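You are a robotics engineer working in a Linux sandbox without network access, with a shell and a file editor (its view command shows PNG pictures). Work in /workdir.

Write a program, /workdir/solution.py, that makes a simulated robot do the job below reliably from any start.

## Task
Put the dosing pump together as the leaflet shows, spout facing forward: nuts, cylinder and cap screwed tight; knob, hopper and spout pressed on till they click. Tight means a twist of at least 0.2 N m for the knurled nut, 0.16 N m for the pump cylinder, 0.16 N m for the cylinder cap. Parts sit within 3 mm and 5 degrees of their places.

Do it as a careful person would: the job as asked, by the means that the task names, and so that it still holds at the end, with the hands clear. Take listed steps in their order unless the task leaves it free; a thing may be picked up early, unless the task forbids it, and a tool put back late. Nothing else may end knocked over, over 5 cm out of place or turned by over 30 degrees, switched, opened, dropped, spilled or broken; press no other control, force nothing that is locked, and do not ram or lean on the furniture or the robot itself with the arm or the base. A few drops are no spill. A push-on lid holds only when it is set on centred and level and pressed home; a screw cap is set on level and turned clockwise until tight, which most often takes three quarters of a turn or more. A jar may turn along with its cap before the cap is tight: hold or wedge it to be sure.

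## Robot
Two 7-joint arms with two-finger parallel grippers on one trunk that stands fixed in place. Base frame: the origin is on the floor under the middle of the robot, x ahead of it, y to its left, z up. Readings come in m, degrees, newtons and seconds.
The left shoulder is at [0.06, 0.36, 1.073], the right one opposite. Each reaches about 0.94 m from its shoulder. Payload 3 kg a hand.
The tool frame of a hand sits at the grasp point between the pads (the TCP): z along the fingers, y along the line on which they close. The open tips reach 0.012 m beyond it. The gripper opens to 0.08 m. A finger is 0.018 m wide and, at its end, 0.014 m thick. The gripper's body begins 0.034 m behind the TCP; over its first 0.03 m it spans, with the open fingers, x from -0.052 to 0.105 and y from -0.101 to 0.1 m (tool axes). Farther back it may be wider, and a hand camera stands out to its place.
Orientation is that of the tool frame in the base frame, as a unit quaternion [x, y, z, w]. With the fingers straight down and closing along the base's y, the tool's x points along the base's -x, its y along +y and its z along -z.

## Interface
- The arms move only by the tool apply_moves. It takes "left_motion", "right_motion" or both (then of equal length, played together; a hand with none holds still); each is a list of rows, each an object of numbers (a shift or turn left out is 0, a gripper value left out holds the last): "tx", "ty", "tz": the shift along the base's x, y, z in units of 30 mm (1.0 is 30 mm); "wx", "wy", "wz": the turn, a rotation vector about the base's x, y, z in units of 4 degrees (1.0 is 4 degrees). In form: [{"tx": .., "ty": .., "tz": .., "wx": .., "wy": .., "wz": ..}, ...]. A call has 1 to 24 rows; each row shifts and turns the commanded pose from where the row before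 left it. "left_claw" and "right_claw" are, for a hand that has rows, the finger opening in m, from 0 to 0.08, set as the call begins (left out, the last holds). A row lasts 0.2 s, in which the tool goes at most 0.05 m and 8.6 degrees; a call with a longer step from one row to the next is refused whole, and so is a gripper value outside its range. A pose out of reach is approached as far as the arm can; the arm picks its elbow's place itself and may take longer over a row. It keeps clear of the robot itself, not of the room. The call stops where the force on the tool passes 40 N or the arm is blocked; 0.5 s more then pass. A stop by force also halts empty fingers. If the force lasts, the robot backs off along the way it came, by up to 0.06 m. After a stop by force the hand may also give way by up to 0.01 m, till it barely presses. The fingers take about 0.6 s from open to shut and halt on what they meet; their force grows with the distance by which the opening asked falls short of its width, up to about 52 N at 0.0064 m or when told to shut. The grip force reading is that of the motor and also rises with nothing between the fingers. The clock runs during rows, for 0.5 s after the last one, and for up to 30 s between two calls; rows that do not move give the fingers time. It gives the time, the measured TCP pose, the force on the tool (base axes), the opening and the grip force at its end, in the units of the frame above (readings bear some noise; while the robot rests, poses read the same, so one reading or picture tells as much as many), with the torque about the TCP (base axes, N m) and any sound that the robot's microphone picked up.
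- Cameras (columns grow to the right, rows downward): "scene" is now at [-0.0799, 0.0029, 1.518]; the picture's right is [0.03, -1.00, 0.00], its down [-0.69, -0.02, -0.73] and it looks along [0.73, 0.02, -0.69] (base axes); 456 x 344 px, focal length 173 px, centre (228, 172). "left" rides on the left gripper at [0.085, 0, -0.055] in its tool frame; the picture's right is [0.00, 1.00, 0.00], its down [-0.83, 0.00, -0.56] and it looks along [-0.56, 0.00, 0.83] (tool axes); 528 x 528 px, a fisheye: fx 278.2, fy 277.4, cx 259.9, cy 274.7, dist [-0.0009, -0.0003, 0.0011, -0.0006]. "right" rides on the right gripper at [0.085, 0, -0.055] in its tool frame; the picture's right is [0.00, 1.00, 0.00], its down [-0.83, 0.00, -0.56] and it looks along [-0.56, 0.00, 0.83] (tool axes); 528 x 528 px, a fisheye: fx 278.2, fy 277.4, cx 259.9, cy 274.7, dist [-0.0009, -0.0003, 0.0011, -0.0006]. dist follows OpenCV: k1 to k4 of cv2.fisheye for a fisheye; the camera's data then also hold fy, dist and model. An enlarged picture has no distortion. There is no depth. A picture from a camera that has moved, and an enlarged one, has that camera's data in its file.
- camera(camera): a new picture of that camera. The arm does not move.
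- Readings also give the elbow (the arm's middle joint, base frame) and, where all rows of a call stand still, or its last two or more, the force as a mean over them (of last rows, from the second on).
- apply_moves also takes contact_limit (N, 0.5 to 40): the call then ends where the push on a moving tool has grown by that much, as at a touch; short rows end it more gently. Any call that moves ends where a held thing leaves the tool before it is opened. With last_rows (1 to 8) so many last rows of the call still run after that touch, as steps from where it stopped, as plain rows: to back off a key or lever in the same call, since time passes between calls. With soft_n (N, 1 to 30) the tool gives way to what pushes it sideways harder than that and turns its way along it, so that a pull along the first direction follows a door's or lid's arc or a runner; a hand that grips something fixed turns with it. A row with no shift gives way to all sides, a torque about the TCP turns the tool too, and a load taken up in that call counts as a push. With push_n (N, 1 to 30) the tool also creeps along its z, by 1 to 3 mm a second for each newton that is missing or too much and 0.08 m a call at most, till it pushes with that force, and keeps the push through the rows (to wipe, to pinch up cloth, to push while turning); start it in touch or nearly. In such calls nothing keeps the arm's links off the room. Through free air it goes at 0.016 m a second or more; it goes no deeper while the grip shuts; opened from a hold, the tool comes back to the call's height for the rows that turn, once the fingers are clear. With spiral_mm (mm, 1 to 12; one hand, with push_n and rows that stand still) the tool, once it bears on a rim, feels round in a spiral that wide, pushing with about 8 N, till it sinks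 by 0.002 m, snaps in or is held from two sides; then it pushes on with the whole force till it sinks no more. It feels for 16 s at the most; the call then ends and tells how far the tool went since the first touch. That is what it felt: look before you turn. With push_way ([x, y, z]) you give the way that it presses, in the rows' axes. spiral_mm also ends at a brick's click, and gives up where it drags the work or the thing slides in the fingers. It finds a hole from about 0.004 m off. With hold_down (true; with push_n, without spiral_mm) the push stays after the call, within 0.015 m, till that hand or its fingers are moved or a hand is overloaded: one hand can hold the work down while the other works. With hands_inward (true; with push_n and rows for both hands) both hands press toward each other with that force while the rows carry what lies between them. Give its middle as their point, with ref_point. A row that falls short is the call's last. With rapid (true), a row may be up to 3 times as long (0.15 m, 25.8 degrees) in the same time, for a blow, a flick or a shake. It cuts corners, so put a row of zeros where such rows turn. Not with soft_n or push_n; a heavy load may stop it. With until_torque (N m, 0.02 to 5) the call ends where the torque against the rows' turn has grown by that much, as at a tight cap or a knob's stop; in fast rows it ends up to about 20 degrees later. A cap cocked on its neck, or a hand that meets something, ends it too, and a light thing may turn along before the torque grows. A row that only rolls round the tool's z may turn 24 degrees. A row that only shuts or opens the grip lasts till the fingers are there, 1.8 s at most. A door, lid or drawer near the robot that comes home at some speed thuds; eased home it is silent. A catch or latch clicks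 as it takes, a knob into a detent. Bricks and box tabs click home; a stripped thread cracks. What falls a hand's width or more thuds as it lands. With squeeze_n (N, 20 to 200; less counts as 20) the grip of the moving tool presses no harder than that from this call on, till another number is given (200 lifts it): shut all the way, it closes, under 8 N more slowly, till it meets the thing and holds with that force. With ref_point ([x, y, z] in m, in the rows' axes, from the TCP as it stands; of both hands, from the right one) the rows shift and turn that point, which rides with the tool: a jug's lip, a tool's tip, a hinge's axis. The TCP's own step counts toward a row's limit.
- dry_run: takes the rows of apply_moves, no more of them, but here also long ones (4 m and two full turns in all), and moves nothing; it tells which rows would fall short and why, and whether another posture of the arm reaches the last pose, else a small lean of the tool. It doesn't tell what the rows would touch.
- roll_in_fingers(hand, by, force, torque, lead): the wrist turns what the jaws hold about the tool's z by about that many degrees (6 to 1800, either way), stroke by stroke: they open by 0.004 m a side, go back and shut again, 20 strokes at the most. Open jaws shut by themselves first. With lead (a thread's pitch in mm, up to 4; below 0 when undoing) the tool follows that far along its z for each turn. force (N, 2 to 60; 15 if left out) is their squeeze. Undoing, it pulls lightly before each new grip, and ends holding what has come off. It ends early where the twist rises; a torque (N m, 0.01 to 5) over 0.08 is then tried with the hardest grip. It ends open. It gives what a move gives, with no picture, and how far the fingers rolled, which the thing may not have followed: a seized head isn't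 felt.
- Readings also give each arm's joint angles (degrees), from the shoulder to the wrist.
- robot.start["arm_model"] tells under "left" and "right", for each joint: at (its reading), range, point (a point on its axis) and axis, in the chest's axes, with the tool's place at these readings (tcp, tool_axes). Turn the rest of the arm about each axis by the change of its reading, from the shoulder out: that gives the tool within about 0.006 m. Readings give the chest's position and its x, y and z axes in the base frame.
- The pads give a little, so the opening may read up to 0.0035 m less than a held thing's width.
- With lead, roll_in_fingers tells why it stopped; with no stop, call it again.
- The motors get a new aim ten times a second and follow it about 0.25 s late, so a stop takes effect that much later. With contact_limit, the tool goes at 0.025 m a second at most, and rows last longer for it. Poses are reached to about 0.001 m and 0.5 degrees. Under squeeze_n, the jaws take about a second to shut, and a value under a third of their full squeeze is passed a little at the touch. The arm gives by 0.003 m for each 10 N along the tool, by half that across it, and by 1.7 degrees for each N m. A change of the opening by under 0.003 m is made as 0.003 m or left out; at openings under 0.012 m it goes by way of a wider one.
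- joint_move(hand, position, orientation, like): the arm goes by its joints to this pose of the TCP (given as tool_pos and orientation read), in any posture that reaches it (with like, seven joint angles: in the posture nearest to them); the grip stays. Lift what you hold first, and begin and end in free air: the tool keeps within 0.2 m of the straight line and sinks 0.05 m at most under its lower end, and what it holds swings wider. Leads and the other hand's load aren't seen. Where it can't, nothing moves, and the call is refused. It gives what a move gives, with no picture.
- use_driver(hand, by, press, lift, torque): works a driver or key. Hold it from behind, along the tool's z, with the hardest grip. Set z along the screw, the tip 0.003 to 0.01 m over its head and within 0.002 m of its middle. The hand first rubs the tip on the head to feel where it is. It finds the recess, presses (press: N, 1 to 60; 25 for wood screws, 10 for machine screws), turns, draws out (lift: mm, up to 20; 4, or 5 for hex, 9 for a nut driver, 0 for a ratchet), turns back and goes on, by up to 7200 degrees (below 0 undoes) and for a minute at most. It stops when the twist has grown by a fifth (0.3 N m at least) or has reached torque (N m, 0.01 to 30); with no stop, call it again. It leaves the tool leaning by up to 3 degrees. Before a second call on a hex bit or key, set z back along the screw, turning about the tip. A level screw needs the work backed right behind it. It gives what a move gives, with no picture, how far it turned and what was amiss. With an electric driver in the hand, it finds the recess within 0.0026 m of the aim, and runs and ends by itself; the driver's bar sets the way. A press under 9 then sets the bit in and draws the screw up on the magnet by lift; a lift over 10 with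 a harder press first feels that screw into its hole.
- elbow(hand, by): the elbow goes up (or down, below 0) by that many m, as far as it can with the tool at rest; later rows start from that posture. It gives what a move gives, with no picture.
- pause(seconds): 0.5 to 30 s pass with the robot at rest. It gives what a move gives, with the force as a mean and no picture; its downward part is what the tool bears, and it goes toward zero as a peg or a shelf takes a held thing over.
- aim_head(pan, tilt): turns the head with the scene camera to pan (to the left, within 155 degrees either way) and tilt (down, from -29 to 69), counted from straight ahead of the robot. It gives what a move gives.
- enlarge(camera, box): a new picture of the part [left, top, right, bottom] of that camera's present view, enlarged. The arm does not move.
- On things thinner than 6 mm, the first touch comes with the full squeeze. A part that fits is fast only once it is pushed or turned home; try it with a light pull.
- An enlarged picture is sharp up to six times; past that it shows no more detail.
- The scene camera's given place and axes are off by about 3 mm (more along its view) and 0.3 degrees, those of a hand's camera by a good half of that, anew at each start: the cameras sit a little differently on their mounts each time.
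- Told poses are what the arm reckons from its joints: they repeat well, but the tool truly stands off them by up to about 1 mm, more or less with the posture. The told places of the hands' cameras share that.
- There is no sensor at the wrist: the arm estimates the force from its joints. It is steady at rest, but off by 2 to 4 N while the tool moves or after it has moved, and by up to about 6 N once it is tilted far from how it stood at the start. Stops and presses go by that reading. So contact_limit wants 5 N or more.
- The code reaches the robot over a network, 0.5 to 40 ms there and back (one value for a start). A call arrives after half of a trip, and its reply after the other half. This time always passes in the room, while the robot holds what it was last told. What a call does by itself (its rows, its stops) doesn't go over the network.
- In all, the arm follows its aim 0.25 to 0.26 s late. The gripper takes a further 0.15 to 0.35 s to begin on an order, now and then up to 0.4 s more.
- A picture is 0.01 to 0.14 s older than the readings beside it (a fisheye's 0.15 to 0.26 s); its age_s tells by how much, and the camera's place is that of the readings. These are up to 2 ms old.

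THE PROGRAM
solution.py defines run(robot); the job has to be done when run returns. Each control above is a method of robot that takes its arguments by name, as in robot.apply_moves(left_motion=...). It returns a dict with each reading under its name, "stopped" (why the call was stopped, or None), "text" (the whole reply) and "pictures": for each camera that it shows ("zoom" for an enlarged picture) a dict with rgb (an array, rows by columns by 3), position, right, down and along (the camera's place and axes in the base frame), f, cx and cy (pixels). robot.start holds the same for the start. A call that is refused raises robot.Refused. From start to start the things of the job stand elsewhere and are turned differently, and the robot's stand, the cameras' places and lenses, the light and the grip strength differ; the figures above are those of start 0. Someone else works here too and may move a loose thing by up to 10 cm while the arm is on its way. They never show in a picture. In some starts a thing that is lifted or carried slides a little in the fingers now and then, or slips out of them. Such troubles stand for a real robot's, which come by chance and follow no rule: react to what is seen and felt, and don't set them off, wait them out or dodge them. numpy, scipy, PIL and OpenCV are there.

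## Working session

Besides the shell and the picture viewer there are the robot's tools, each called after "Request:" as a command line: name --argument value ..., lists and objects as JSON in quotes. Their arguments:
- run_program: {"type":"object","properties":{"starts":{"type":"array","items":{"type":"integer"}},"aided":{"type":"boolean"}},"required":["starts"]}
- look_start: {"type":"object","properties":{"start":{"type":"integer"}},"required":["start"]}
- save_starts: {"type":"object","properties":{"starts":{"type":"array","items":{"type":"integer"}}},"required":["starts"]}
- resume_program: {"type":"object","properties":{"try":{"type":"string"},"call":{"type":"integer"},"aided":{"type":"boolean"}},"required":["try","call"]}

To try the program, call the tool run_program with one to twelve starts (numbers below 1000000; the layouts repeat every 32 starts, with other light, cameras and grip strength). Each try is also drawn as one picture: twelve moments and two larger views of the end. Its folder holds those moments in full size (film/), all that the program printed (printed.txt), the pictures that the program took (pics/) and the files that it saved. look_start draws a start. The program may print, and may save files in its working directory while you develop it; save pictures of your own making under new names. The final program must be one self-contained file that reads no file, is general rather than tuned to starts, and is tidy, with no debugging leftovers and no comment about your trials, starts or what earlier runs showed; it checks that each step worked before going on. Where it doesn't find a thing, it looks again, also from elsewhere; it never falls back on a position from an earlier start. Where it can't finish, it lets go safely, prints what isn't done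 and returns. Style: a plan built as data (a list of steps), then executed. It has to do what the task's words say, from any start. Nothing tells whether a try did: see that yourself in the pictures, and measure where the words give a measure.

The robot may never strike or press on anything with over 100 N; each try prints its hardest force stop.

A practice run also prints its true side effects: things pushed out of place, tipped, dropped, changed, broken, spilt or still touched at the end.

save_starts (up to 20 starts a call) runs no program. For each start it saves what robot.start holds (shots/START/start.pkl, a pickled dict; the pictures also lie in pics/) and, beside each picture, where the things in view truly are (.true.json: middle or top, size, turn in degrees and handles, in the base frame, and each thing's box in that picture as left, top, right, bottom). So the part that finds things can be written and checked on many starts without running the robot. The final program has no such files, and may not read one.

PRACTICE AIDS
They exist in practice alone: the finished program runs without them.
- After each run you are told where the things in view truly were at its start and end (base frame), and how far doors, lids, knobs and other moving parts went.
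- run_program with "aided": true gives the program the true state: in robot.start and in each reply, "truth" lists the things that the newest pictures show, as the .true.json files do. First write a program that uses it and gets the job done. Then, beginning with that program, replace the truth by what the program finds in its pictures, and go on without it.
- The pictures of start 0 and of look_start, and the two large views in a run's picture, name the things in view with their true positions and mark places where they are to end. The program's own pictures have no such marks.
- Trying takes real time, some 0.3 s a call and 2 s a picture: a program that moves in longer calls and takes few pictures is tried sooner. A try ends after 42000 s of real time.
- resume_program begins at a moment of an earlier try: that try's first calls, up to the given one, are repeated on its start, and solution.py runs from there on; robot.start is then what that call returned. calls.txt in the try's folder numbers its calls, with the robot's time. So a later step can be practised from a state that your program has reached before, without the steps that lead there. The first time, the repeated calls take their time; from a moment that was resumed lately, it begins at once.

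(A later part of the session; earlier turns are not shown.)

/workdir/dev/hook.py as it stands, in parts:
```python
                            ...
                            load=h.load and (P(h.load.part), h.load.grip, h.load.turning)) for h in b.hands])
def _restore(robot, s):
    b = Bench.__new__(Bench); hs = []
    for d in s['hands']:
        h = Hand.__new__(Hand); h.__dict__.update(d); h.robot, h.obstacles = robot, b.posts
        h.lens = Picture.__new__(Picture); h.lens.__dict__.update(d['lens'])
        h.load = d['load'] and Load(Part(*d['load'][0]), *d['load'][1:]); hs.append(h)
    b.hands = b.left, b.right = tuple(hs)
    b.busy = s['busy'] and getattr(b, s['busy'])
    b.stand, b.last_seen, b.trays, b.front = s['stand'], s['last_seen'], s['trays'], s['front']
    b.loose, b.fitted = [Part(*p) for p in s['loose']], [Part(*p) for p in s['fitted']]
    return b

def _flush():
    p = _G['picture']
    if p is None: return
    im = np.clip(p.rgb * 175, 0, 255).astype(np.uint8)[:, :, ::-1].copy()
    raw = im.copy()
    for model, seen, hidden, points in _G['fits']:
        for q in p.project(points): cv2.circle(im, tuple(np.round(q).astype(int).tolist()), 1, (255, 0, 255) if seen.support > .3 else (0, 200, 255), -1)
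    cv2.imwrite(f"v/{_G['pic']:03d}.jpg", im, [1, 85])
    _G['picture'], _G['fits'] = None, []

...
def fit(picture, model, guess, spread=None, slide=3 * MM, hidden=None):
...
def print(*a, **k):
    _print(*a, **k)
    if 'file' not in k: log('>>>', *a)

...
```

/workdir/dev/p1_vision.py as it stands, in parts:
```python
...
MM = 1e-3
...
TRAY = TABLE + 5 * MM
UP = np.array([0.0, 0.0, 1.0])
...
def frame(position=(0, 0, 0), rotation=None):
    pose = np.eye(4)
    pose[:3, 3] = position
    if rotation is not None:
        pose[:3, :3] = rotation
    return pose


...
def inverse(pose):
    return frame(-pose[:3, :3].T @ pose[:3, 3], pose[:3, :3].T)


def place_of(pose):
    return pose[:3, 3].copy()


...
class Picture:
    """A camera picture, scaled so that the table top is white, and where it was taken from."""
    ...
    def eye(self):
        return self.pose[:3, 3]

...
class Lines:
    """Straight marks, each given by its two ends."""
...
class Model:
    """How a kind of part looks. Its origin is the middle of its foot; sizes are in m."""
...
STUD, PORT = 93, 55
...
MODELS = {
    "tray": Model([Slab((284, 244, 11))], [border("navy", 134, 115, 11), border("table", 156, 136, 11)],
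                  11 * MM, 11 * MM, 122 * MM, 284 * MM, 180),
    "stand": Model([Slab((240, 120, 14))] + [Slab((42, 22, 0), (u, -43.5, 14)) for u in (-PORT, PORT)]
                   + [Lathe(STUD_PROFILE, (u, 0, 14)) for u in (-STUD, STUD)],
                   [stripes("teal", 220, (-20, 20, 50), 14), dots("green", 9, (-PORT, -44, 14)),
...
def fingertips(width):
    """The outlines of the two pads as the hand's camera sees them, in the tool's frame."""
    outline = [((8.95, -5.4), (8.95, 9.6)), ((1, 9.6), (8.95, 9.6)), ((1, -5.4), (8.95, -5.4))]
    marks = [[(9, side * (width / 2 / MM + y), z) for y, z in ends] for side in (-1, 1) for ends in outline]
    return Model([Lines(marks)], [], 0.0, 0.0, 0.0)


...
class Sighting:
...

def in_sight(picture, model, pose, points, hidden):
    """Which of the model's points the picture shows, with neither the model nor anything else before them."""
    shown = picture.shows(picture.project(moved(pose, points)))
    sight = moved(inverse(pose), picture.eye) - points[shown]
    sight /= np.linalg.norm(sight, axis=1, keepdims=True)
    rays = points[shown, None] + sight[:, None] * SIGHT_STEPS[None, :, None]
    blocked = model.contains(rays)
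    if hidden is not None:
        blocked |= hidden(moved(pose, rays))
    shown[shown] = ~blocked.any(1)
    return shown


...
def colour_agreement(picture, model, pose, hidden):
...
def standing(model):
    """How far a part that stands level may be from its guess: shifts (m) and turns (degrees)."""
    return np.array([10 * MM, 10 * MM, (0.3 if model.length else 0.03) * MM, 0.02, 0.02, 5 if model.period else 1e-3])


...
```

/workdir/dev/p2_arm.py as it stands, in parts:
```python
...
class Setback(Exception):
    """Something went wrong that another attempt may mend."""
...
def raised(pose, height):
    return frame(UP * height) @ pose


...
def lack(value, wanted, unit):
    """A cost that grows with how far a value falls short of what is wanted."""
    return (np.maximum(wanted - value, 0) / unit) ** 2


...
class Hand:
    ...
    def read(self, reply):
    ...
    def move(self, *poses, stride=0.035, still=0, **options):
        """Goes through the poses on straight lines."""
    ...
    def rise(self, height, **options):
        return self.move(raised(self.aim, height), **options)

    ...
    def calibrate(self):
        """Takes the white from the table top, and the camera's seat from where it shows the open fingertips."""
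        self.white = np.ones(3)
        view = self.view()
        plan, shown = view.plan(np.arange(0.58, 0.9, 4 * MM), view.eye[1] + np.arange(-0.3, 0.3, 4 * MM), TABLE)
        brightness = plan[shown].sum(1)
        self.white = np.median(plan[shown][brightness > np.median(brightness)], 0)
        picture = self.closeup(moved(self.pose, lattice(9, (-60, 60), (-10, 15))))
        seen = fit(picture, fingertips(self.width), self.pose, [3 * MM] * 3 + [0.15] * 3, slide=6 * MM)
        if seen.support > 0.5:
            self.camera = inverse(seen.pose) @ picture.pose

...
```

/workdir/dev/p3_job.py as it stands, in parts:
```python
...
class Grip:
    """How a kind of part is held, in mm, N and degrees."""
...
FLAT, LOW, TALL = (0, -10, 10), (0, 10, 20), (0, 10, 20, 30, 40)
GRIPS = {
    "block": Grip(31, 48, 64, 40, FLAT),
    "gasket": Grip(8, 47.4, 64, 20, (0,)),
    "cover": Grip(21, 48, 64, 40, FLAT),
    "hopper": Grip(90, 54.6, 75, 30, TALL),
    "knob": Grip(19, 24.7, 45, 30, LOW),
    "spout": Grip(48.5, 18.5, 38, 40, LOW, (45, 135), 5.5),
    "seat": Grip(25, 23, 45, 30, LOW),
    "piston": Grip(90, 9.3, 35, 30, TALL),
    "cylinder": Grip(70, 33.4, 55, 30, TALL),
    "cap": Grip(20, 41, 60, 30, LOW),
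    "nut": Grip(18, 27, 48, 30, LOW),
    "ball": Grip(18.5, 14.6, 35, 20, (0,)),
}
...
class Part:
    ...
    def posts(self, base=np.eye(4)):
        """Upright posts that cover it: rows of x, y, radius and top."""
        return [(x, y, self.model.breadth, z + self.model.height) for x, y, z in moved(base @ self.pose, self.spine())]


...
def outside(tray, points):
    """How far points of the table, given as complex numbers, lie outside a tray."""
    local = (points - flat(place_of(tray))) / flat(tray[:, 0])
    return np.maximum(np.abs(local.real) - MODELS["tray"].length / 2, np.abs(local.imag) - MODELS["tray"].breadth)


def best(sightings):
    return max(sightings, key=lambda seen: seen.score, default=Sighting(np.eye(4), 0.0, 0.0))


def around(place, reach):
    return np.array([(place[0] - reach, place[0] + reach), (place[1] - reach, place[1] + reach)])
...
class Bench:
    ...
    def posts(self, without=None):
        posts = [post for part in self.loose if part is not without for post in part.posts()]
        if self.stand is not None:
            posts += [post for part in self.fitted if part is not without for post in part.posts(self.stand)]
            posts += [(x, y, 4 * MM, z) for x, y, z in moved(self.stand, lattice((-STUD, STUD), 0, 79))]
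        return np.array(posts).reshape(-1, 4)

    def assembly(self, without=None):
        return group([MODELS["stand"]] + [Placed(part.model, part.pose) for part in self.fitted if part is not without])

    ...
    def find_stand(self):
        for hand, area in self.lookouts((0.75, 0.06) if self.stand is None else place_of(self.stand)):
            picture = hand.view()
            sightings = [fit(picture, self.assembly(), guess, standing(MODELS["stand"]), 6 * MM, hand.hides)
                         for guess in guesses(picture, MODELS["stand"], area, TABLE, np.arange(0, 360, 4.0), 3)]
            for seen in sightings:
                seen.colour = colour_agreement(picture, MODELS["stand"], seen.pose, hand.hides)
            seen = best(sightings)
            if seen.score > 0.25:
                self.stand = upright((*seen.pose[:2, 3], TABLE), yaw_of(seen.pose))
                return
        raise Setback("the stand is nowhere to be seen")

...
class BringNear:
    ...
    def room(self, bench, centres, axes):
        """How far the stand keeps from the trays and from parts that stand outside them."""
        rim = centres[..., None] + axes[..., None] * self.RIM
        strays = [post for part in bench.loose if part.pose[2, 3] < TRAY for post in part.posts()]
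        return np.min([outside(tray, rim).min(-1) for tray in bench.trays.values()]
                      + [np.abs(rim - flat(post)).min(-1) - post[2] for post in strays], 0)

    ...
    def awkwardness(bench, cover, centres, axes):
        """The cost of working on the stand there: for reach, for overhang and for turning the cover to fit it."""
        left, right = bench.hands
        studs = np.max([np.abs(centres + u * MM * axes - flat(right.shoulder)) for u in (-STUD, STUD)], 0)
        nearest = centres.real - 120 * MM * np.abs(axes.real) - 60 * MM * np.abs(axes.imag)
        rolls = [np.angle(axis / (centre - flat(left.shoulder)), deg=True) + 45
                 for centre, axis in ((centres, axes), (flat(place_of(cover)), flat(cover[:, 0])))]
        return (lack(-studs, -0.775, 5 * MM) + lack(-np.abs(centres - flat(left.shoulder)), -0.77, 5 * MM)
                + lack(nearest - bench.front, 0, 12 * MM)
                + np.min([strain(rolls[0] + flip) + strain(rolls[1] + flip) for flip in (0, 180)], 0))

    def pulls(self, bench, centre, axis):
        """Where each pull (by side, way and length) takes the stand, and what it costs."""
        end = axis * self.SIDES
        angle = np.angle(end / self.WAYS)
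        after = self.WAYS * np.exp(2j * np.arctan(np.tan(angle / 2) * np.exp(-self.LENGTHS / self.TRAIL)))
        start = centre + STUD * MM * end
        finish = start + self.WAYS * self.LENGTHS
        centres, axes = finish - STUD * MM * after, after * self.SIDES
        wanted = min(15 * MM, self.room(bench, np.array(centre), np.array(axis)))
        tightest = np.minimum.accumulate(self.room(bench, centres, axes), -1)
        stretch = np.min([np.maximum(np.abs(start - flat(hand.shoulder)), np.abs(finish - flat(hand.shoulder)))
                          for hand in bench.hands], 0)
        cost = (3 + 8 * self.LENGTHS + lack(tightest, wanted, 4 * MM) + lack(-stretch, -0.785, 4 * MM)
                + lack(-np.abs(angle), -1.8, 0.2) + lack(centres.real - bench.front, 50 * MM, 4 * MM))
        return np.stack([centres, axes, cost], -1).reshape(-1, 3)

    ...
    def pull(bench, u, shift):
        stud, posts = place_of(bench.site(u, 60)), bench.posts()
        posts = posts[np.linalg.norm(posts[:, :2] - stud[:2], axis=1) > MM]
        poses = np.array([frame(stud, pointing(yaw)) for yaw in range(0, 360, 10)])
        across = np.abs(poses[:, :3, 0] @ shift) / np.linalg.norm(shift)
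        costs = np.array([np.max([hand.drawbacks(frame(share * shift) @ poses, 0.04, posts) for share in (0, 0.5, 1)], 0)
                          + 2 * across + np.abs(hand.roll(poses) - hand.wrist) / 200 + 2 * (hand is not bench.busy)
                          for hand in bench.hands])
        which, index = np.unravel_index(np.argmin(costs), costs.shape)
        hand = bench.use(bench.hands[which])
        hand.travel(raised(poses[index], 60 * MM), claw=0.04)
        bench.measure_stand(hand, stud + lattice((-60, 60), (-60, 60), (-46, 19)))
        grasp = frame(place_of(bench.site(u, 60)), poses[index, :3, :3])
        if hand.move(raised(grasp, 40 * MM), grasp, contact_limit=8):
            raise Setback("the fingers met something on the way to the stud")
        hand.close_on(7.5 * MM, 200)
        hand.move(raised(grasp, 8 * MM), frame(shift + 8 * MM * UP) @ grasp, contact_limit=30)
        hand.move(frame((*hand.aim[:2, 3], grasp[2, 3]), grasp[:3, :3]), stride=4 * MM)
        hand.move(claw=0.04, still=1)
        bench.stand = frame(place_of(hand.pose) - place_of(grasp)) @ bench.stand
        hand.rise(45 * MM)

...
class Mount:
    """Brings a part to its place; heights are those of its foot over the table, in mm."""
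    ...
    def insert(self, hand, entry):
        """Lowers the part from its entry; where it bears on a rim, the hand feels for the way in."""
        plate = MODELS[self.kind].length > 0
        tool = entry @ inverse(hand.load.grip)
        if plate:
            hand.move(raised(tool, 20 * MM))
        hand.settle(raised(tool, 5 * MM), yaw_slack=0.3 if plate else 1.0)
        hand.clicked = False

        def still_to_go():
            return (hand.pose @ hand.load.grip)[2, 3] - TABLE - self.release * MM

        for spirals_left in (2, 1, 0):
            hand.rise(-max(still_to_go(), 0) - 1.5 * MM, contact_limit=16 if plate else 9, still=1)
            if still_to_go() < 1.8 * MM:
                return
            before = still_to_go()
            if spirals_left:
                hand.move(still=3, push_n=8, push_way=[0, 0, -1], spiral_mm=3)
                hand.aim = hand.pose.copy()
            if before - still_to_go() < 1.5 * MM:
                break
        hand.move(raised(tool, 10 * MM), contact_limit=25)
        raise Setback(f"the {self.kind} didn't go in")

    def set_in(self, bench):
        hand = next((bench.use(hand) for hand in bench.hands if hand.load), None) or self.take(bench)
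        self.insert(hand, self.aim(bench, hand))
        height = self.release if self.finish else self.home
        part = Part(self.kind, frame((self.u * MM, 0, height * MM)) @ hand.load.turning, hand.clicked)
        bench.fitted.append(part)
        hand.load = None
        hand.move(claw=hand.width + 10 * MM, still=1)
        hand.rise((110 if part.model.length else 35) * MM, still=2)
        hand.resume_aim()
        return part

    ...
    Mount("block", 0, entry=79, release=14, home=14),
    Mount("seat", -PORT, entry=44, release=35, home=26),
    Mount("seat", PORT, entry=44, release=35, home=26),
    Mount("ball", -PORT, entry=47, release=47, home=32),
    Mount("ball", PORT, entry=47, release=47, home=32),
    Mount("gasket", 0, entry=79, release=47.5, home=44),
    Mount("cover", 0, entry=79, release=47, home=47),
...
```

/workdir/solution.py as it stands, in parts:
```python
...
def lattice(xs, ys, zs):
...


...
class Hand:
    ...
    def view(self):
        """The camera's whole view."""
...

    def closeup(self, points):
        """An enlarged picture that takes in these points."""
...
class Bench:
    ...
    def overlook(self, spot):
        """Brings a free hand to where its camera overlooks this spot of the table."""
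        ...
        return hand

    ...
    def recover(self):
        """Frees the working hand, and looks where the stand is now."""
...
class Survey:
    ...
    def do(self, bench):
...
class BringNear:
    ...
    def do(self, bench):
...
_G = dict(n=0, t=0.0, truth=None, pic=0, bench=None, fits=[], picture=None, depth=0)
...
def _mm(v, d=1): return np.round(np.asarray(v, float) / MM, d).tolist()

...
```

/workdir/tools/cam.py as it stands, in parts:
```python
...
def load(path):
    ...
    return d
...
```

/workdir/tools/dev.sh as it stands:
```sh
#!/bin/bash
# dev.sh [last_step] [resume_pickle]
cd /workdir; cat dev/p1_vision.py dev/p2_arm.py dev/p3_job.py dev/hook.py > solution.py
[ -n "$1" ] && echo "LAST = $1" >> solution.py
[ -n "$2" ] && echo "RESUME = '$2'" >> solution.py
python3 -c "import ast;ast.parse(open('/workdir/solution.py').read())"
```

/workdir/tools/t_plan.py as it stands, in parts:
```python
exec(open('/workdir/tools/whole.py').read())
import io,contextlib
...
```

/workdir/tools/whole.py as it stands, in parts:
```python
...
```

```bash
cd /workdir && python3 - <<'EOF'
import re
p='dev/p3_job.py'; s=open(p).read()
s=s.replace('''        """How far the stand keeps from the trays and from parts that stand outside them."""
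        rim = centres[..., None] + axes[..., None] * self.RIM
        strays = [post for part in bench.loose if part.pose[2, 3] < TRAY for post in part.posts()]
        return np.min([outside(tray, rim).min(-1) for tray in bench.trays.values()]
''','''        """How far the stand keeps from the trays, from parts outside them and from tipping over the table's edge."""
        rim = centres[..., None] + axes[..., None] * self.RIM
        strays = [post for part in bench.loose if part.pose[2, 3] < TRAY for post in part.posts()]
        return np.min([15 * MM + 3 * (rim.real.min(-1) - bench.front)]
                      + [outside(tray, rim).min(-1) for tray in bench.trays.values()]
''')
s=s.replace('''        nearest = centres.real - 120 * MM * np.abs(axes.real) - 60 * MM * np.abs(axes.imag)
''','')
s=s.replace('''                + lack(nearest - bench.front, 0, 12 * MM)
''','')
s=s.replace('for reach, for overhang and for turning','for reach and for turning')
s=s.replace('''                + lack(-np.abs(angle), -1.8, 0.2) + lack(centres.real - bench.front, 50 * MM, 4 * MM))''','''                + lack(-np.abs(angle), -1.8, 0.2))''')
s=s.replace('frame(shift + 8 * MM * UP) @ grasp, contact_limit=30)','frame(shift + 8 * MM * UP) @ grasp, contact_limit=36)')
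s=s.replace('''    "block": Grip(31, 48, 64, 40, FLAT),
    "gasket": Grip(8, 47.4, 64, 20, (0,)),
    "cover": Grip(21, 48, 64, 40, FLAT),
    "hopper": Grip(90, 54.6, 75, 30, TALL),
    "knob": Grip(19, 24.7, 45, 30, LOW),
    "spout": Grip(48.5, 18.5, 38, 40, LOW, (45, 135), 5.5),
    "seat": Grip(25, 23, 45, 30, LOW),
    "piston": Grip(90, 9.3, 35, 30, TALL),
    "cylinder": Grip(70, 33.4, 55, 30, TALL),
    "cap": Grip(20, 41, 60, 30, LOW),
    "nut": Grip(18, 27, 48, 30, LOW),
''','''    "block": Grip(24, 48, 64, 200, FLAT),
    "gasket": Grip(3, 47.4, 64, 20, (0,)),
    "cover": Grip(16, 48, 64, 200, FLAT),
    "hopper": Grip(84, 54.6, 75, 30, TALL),
    "knob": Grip(16, 24.7, 45, 30, LOW),
    "spout": Grip(48.5, 18.5, 38, 40, LOW, (45, 135), 5.5),
    "seat": Grip(22, 23, 45, 30, LOW),
    "piston": Grip(85, 9.3, 35, 30, TALL),
    "cylinder": Grip(68, 33.4, 55, 30, TALL),
    "cap": Grip(17, 41, 60, 30, LOW),
    "nut": Grip(16, 27, 48, 30, LOW),
''')
s=s.replace('Mount("seat", -PORT, entry=44, release=35, home=26)','Mount("seat", -PORT, entry=44, release=38, home=26)')
s=s.replace('Mount("seat", PORT, entry=44, release=35, home=26)','Mount("seat", PORT, entry=44, release=38, home=26)')
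s=s.replace('Mount("gasket", 0, entry=79, release=47.5, home=44)','Mount("gasket", 0, entry=79, release=55.5, home=44)')
old=s[s.index("        for spirals_left in (2, 1, 0):"):s.index("    def set_in(self, bench):")]
new='''        for feel in (False, True, True, False):
            hand.rise(-max(still_to_go(), 0) - 1.5 * MM, contact_limit=16 if plate else 9, still=1)
            left = still_to_go()
            if left < 1.8 * MM or feel and plate and left < (self.entry - self.release - 5) * MM:
                return
            if feel:
                hand.move(still=3, push_n=8, push_way=[0, 0, -1], spiral_mm=3)
                hand.aim = hand.pose.copy()
                if left - still_to_go() < 1.5 * MM:
                    break
                hand.move(frame(place_of(hand.pose @ hand.load.grip), entry[:3, :3]) @ inverse(hand.load.grip))
        hand.move(raised(tool, 10 * MM), contact_limit=25)
        raise Setback(f"the {self.kind} didn't go in")

'''
s=s.replace(old,new)
s=s.replace('''            for seen in sightings:
                seen.colour = colour_agreement(picture, MODELS["stand"], seen.pose, hand.hides)
            seen = best(sightings)
''','''            for seen in sightings:
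                seen.colour = colour_agreement(picture, MODELS["stand"], seen.pose, hand.hides)
            if self.stand is not None:
                sightings.append(fit(picture, self.assembly(), self.stand, standing(MODELS["stand"]), 6 * MM, hand.hides))
                sightings[-1].colour = sightings[-1].support * 1.5
            seen = best(sightings)
''')
open(p,'w').write(s)
p='dev/p2_arm.py'; s=open(p).read()
s=s.replace('''        seen = fit(picture, fingertips(self.width), self.pose, [3 * MM] * 3 + [0.15] * 3, slide=6 * MM)
        if seen.support > 0.5:
''','''        seen = best(fit(picture, fingertips(self.width), frame(depth * picture.pose[:3, 2]) @ self.pose,
                        [3 * MM] * 3 + [0.15] * 3, slide=7 * MM) for depth in np.arange(-10, 11, 2) * MM)
        if seen.score > 0.5:
''')
open(p,'w').write(s)
p='dev/p1_vision.py'; s=open(p).read()
s=s.replace('''    return Model([Lines(marks)], [], 0.0, 0.0, 0.0)
''','''    pads = [("black", np.array([(9, side * (width / 2 / MM + y), z) for y in (3, 7) for z in (-3, 2, 7)]) * MM)
            for side in (-1, 1)]
    return Model([Lines(marks)], pads, 0.0, 0.0, 0.0)
''')
s=s.replace('''def in_sight(picture''','''def best(sightings):
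    return max(sightings, key=lambda seen: seen.score, default=Sighting(np.eye(4), 0.0, 0.0))


def in_sight(picture''')
open(p,'w').write(s)
p='dev/p3_job.py'; s=open(p).read()
s=s.replace('''def best(sightings):
    return max(sightings, key=lambda seen: seen.score, default=Sighting(np.eye(4), 0.0, 0.0))


''','')
open(p,'w').write(s)
EOF
cat > tools/rep.py <<'EOF'
# replay helpers: load a picture saved by the hook
exec(open('/workdir/tools/whole.py').read())
_h=open('/workdir/dev/hook.py').read()
exec(_h[_h.index('def _restore'):_h.index('def _flush')])
def shot(run,n):
    d=pickle.load(open(glob.glob(f'/workdir/runs/{run}/v/{n:03d}.pkl')[0] if isinstance(n,int) else n,'rb'))
    d['data']['rgb']=cv2.imdecode(d['data']['rgb'],1)
    b=_restore(None,d['state']); h=getattr(b,d['side'])
    return Picture(d['data'],d['pose'],h.white),b,h,d['truth']
EOF
cat > tools/t_cal.py <<'EOF'
exec(open('/workdir/tools/rep.py').read())
for run in sorted(glob.glob('/workdir/runs/028*')):
  for n in (2,9):
    p,b,h,T=shot(os.path.basename(run),n); t=time.time()
    L=[fit(p,fingertips(h.width),frame(d*p.pose[:3,2])@h.pose,[3*MM]*3+[.15]*3,slide=7*MM) for d in np.arange(-10,11,2)*MM]
    s=best(L); print(run[-6:],n,(place_of(s.pose)-place_of(h.pose))*1e3,' '.join(f'{x.support:.2f}/{x.colour:.1f}' for x in L),f'{time.time()-t:.1f}')
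EOF
python3 tools/t_cal.py; python3 tools/t_plan.py
```

```text
start0 2 [ 0.399  0.558 -0.81 ] 0.56/0.3 0.58/0.5 0.55/0.2 0.68/0.6 0.62/0.6 0.73/1.0 0.73/1.0 0.73/1.0 0.57/1.0 0.46/0.8 0.46/0.8 0.1
start0 9 [ 1.565 -0.065  0.365] 0.48/0.2 0.56/0.4 0.61/0.6 0.60/0.6 0.86/0.9 0.85/0.9 0.86/0.9 0.85/0.9 0.86/0.9 0.71/0.8 0.50/0.8 0.1
start1 2 [-3.406 -1.939  3.901] 0.66/0.6 0.67/0.6 0.75/1.0 0.75/1.0 0.75/1.0 0.75/1.0 0.46/0.9 0.46/0.9 0.51/0.5 0.50/0.5 0.51/0.5 0.1
start1 9 [-1.616 -1.291  4.227] 0.70/0.6 0.69/0.6 0.94/0.9 0.94/0.9 0.93/0.9 0.94/0.9 0.94/0.9 0.53/0.9 0.53/0.9 0.46/0.5 0.46/0.5 0.1
start2 2 [ 2.136  2.279 -4.587] 0.57/0.1 0.52/0.1 0.50/0.1 0.66/0.5 0.54/0.3 0.66/0.6 0.65/0.6 0.77/1.0 0.77/1.0 0.76/1.0 0.58/1.0 0.1
start2 9 [1.628 2.685 1.121] 0.51/0.3 0.50/0.3 0.50/0.6 0.50/0.6 0.85/1.0 0.86/1.0 0.85/1.0 0.86/1.0 0.70/1.0 0.42/0.9 0.44/0.9 0.1
start3 2 [0.698 3.845 1.628] 0.62/0.5 0.62/0.5 0.67/0.6 0.67/0.6 0.75/1.0 0.75/1.0 0.75/1.0 0.57/1.0 0.75/1.0 0.43/0.4 0.42/0.9 0.1
start3 9 [-2.533 -0.474  2.714] 0.53/0.5 0.65/0.6 0.85/1.0 0.85/1.0 0.85/1.0 0.85/1.0 0.85/1.0 0.69/1.0 0.46/0.8 0.42/0.5 0.43/0.5 0.1
0 t629 cpu3 n1 (0.694, 0.069, 60) (0.644, -0.018, 60) R0.759 ov-12 reach22(cyli) roll32(nut) leaf-3(cyli) gap1(spou) tray16(Brin) spou:r-10/0/10
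1 t644 cpu3 n1 (0.776, 0.034, 71) (0.699, 0.035, 110) R0.774 ov-31 reach2(bloc) roll24(cove) leaf-16(pist) gap1(spou) tray56(Brin) cove:l0/6/0 cyli:r30/1/0 spou:r0/0/12
2 t631 cpu3 n1 (0.73, 0.05, -163) (0.657, -0.027, -144) R0.776 ov-4 reach24(hopp) roll32(cyli) leaf-14(hopp) gap0(spou) tray17(Brin)
3 t673 cpu3 n2 (0.728, 0.111, 15) (0.662, 0.074, -36) R0.775 ov-9 reach21(spou) roll32(nut) leaf5(pist) gap0(spou) tray34(Brin)
4 t657 cpu3 n2 (0.819, 0.115, 100) (0.644, 0.019, -177) R0.778 ov-1 reach16(pist) roll32(nut) leaf-17(cyli) gap0(spou) tray17(Brin)
5 t643 cpu3 n1 (0.81, 0.02, 95) (0.687, 0.011, 148) R0.776 ov-34 reach10(Brin) roll32(nut) leaf-9(cyli) gap0(spou) tray22(Brin)
6 t665 cpu3 n2 (0.781, 0.16, 173) (0.66, 0.024, 166) R0.780 ov-9 reach15(Brin) roll32(nut) leaf6(hopp) gap0(spou) tray11(Brin)
7 t648 cpu3 n2 (0.723, 0.093, -15) (0.652, 0.09, -36) R0.775 ov0 reach8(hopp) roll32(nut) leaf-8(hopp) gap0(spou) tray14(Brin)
8 t728 cpu4 n5 (0.795, 0.14, 74) (0.624, 0.095, 91) R0.786 ov7 reach-4(bloc) roll-2(cove) leaf-6(pist) gap1(spou) tray-5(Brin) bloc:l-10/8/0 cove:l0/0/35 cyli:r30/0/0 spou:r0/0/12
9 t624 cpu3 n1 (0.768, 0.025, -6) (0.665, -0.035, 18) R0.778 ov-12 reach14(pist) roll32(nut) leaf-5(cyli) gap2(spou) tray45(Brin) spou:r-20/0/8
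10 t654 cpu3 n2 (0.801, 0.004, 78) (0.654, -0.02, 35) R0.777 ov-1 reach13(pist) roll32(nut) leaf-14(cyli) gap1(spou) tray19(Brin) spou:r10/0/10
11 t651 cpu3 n1 (0.697, 0.142, -12) (0.663, 0.085, -46) R0.768 ov-17 reach16(pist) roll32(nut) leaf1(pist) gap0(spou) tray42(Brin)
12 t673 cpu3 n2 (0.749, 0.144, 62) (0.649, 0.131, 131) R0.773 ov-5 reach21(cyli) roll32(nut) leaf0(hopp) gap1(spou) tray17(Brin) spou:r0/0/12
13 t657 cpu3 n2 (0.717, 0.01, -22) (0.694, 0.041, -52) R0.764 ov-3 reach-3(Brin) roll32(nut) leaf-40(cyli) gap0(spou) tray18(Brin)
14 t654 cpu3 n2 (0.765, 0.162, -173) (0.66, 0.041, 158) R0.778 ov-6 reach14(spou) roll25(cove) leaf0(pist) gap2(spou) tray22(Brin)
15 t637 cpu3 n1 (0.724, 0.072, 154) (0.65, -0.002, -165) R0.780 ov1 reach18(pist) roll32(nut) leaf-13(hopp) gap1(spou) tray13(Brin)
16 t706 cpu3 n4 (0.795, 0.03, 24) (0.642, 0.061, 91) R0.775 ov-10 reach10(Brin) roll32(nut) leaf-20(hopp) gap1(spou) tray20(Brin) spou:r0/0/12
17 t608 cpu3 n0 (0.681, 0.011, -27) (0.681, 0.011, -27) R0.777 ov-27 reach27(spou) roll32(cyli) leaf8(hopp) gap0(spou)
18 t672 cpu3 n2 (0.746, 0.103, 14) (0.664, 0.057, -34) R0.773 ov-11 reach16(spou) roll32(nut) leaf0(pist) gap0(spou) tray39(Brin)
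19 t631 cpu3 n1 (0.732, 0.087, 140) (0.641, 0.034, -180) R0.781 ov-0 reach14(cyli) roll32(nut) leaf-10(hopp) gap1(spou) tray16(Brin)
20 t657 cpu3 n2 (0.771, 0.122, 27) (0.663, 0.026, -24) R0.771 ov-9 reach10(Brin) roll32(cap) leaf-4(cyli) gap1(spou) tray35(Brin)
21 t695 cpu3 n2 (0.736, 0.161, 142) (0.648, 0.137, 131) R0.778 ov-4 reach15(cap) roll32(nut) leaf-2(pist) gap2(spou) tray20(Brin) spou:r0/0/12
22 t635 cpu3 n1 (0.768, -0.028, 158) (0.672, -0.015, 167) R0.774 ov-22 reach20(cyli) roll32(nut) leaf-16(hopp) gap0(spou) tray39(Brin)
23 t697 cpu3 n3 (0.768, 0.151, -100) (0.639, 0.083, -85) R0.782 ov2 reach11(bloc) roll32(nut) leaf6(pist) gap1(spou) tray9(Brin) bloc:l0/0/11 cyli:r30/0/0 spou:r10/0/10
24 t681 cpu3 n2 (0.722, 0.102, -42) (0.655, 0.112, -47) R0.773 ov-9 reach18(pist) roll32(nut) leaf2(pist) gap0(spou) tray36(Brin)
25 t701 cpu3 n3 (0.76, 0.123, -148) (0.687, 0.097, 125) R0.783 ov1 reach-6(bloc) roll30(cove) leaf-2(hopp) gap1(spou) tray11(Brin) bloc:l-10/10/0 cyli:r40/0/0 spou:r0/0/12
26 t668 cpu3 n2 (0.764, 0.063, 119) (0.696, 0.06, 118) R0.777 ov-17 reach10(Brin) roll32(nut) leaf-37(cyli) gap0(spou) tray22(Brin) cyli:r40/3/0 spou:r0/0/12
27 t630 cpu3 n1 (0.728, 0.08, -145) (0.645, -0.026, -133) R0.762 ov1 reach15(hopp) roll32(nut) leaf-10(hopp) gap0(spou) tray11(Brin)
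28 t724 cpu3 n3 (0.826, 0.131, -51) (0.688, 0.098, -55) R0.785 ov-1 reach2(bloc) roll32(nut) leaf-15(cyli) gap1(spou) tray13(Brin) bloc:l0/4/11
29 t611 cpu3 n0 (0.71, -0.008, -43) (0.71, -0.008, -43) R0.774 ov-61 reach9(seat) roll32(nut) leaf-5(hopp) gap0(spou)
30 t727 cpu3 n3 (0.805, 0.15, 18) (0.686, 0.1, -58) R0.790 ov-2 reach8(spou) roll24(bloc) leaf-4(hopp) gap0(spou) tray4(Brin) bloc:l-10/7/0 cyli:r40/0/0 spou:r10/0/10
31 t681 cpu3 n3 (0.739, 0.093, -151) (0.63, 0.078, -89) R0.778 ov1 reach0(Brin) roll32(nut) leaf-2(knob) gap0(spou) tray8(Brin) bloc:l0/0/11 cyli:r40/1/0
```

```bash
cd /workdir && cat > dev/hook_skip.py <<'EOF'
def _carry_out(step, bench, refused):
    for attempt in range(3):
        try:
            if attempt: bench.recover()
            step.do(bench)
            return True
        except (Setback, refused) as trouble:
            print(f"Setback in {step}: {str(trouble)[:90]}")
            if 'left the tool' in str(trouble):
                spot = place_of(bench.busy.pose)
                bench.recover()
                hand = bench.overlook(spot); hand.view()
                ts = [t for t in _G['truth'] if step.kind in t['name'].split()[-1]]
                print('DROP', step.kind, _mm(spot), [(t['centre'], t['yaw'], t['tilt'], t['foot_top_z']) for t in ts])
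                for t in ts:
                    hand = bench.overlook(t['centre']); hand.closeup(t['centre'] + lattice((-70, 70), (-70, 70), 0))
                return step.kind not in ('block', 'cover', 'cylinder', 'piston')
    return getattr(step, 'kind', '') in ('seat', 'ball', 'nut', 'knob', 'hopper', 'spout', 'cap')
EOF
tools/dev.sh; cat dev/hook_skip.py >> solution.py
```

```text
(no output)
```

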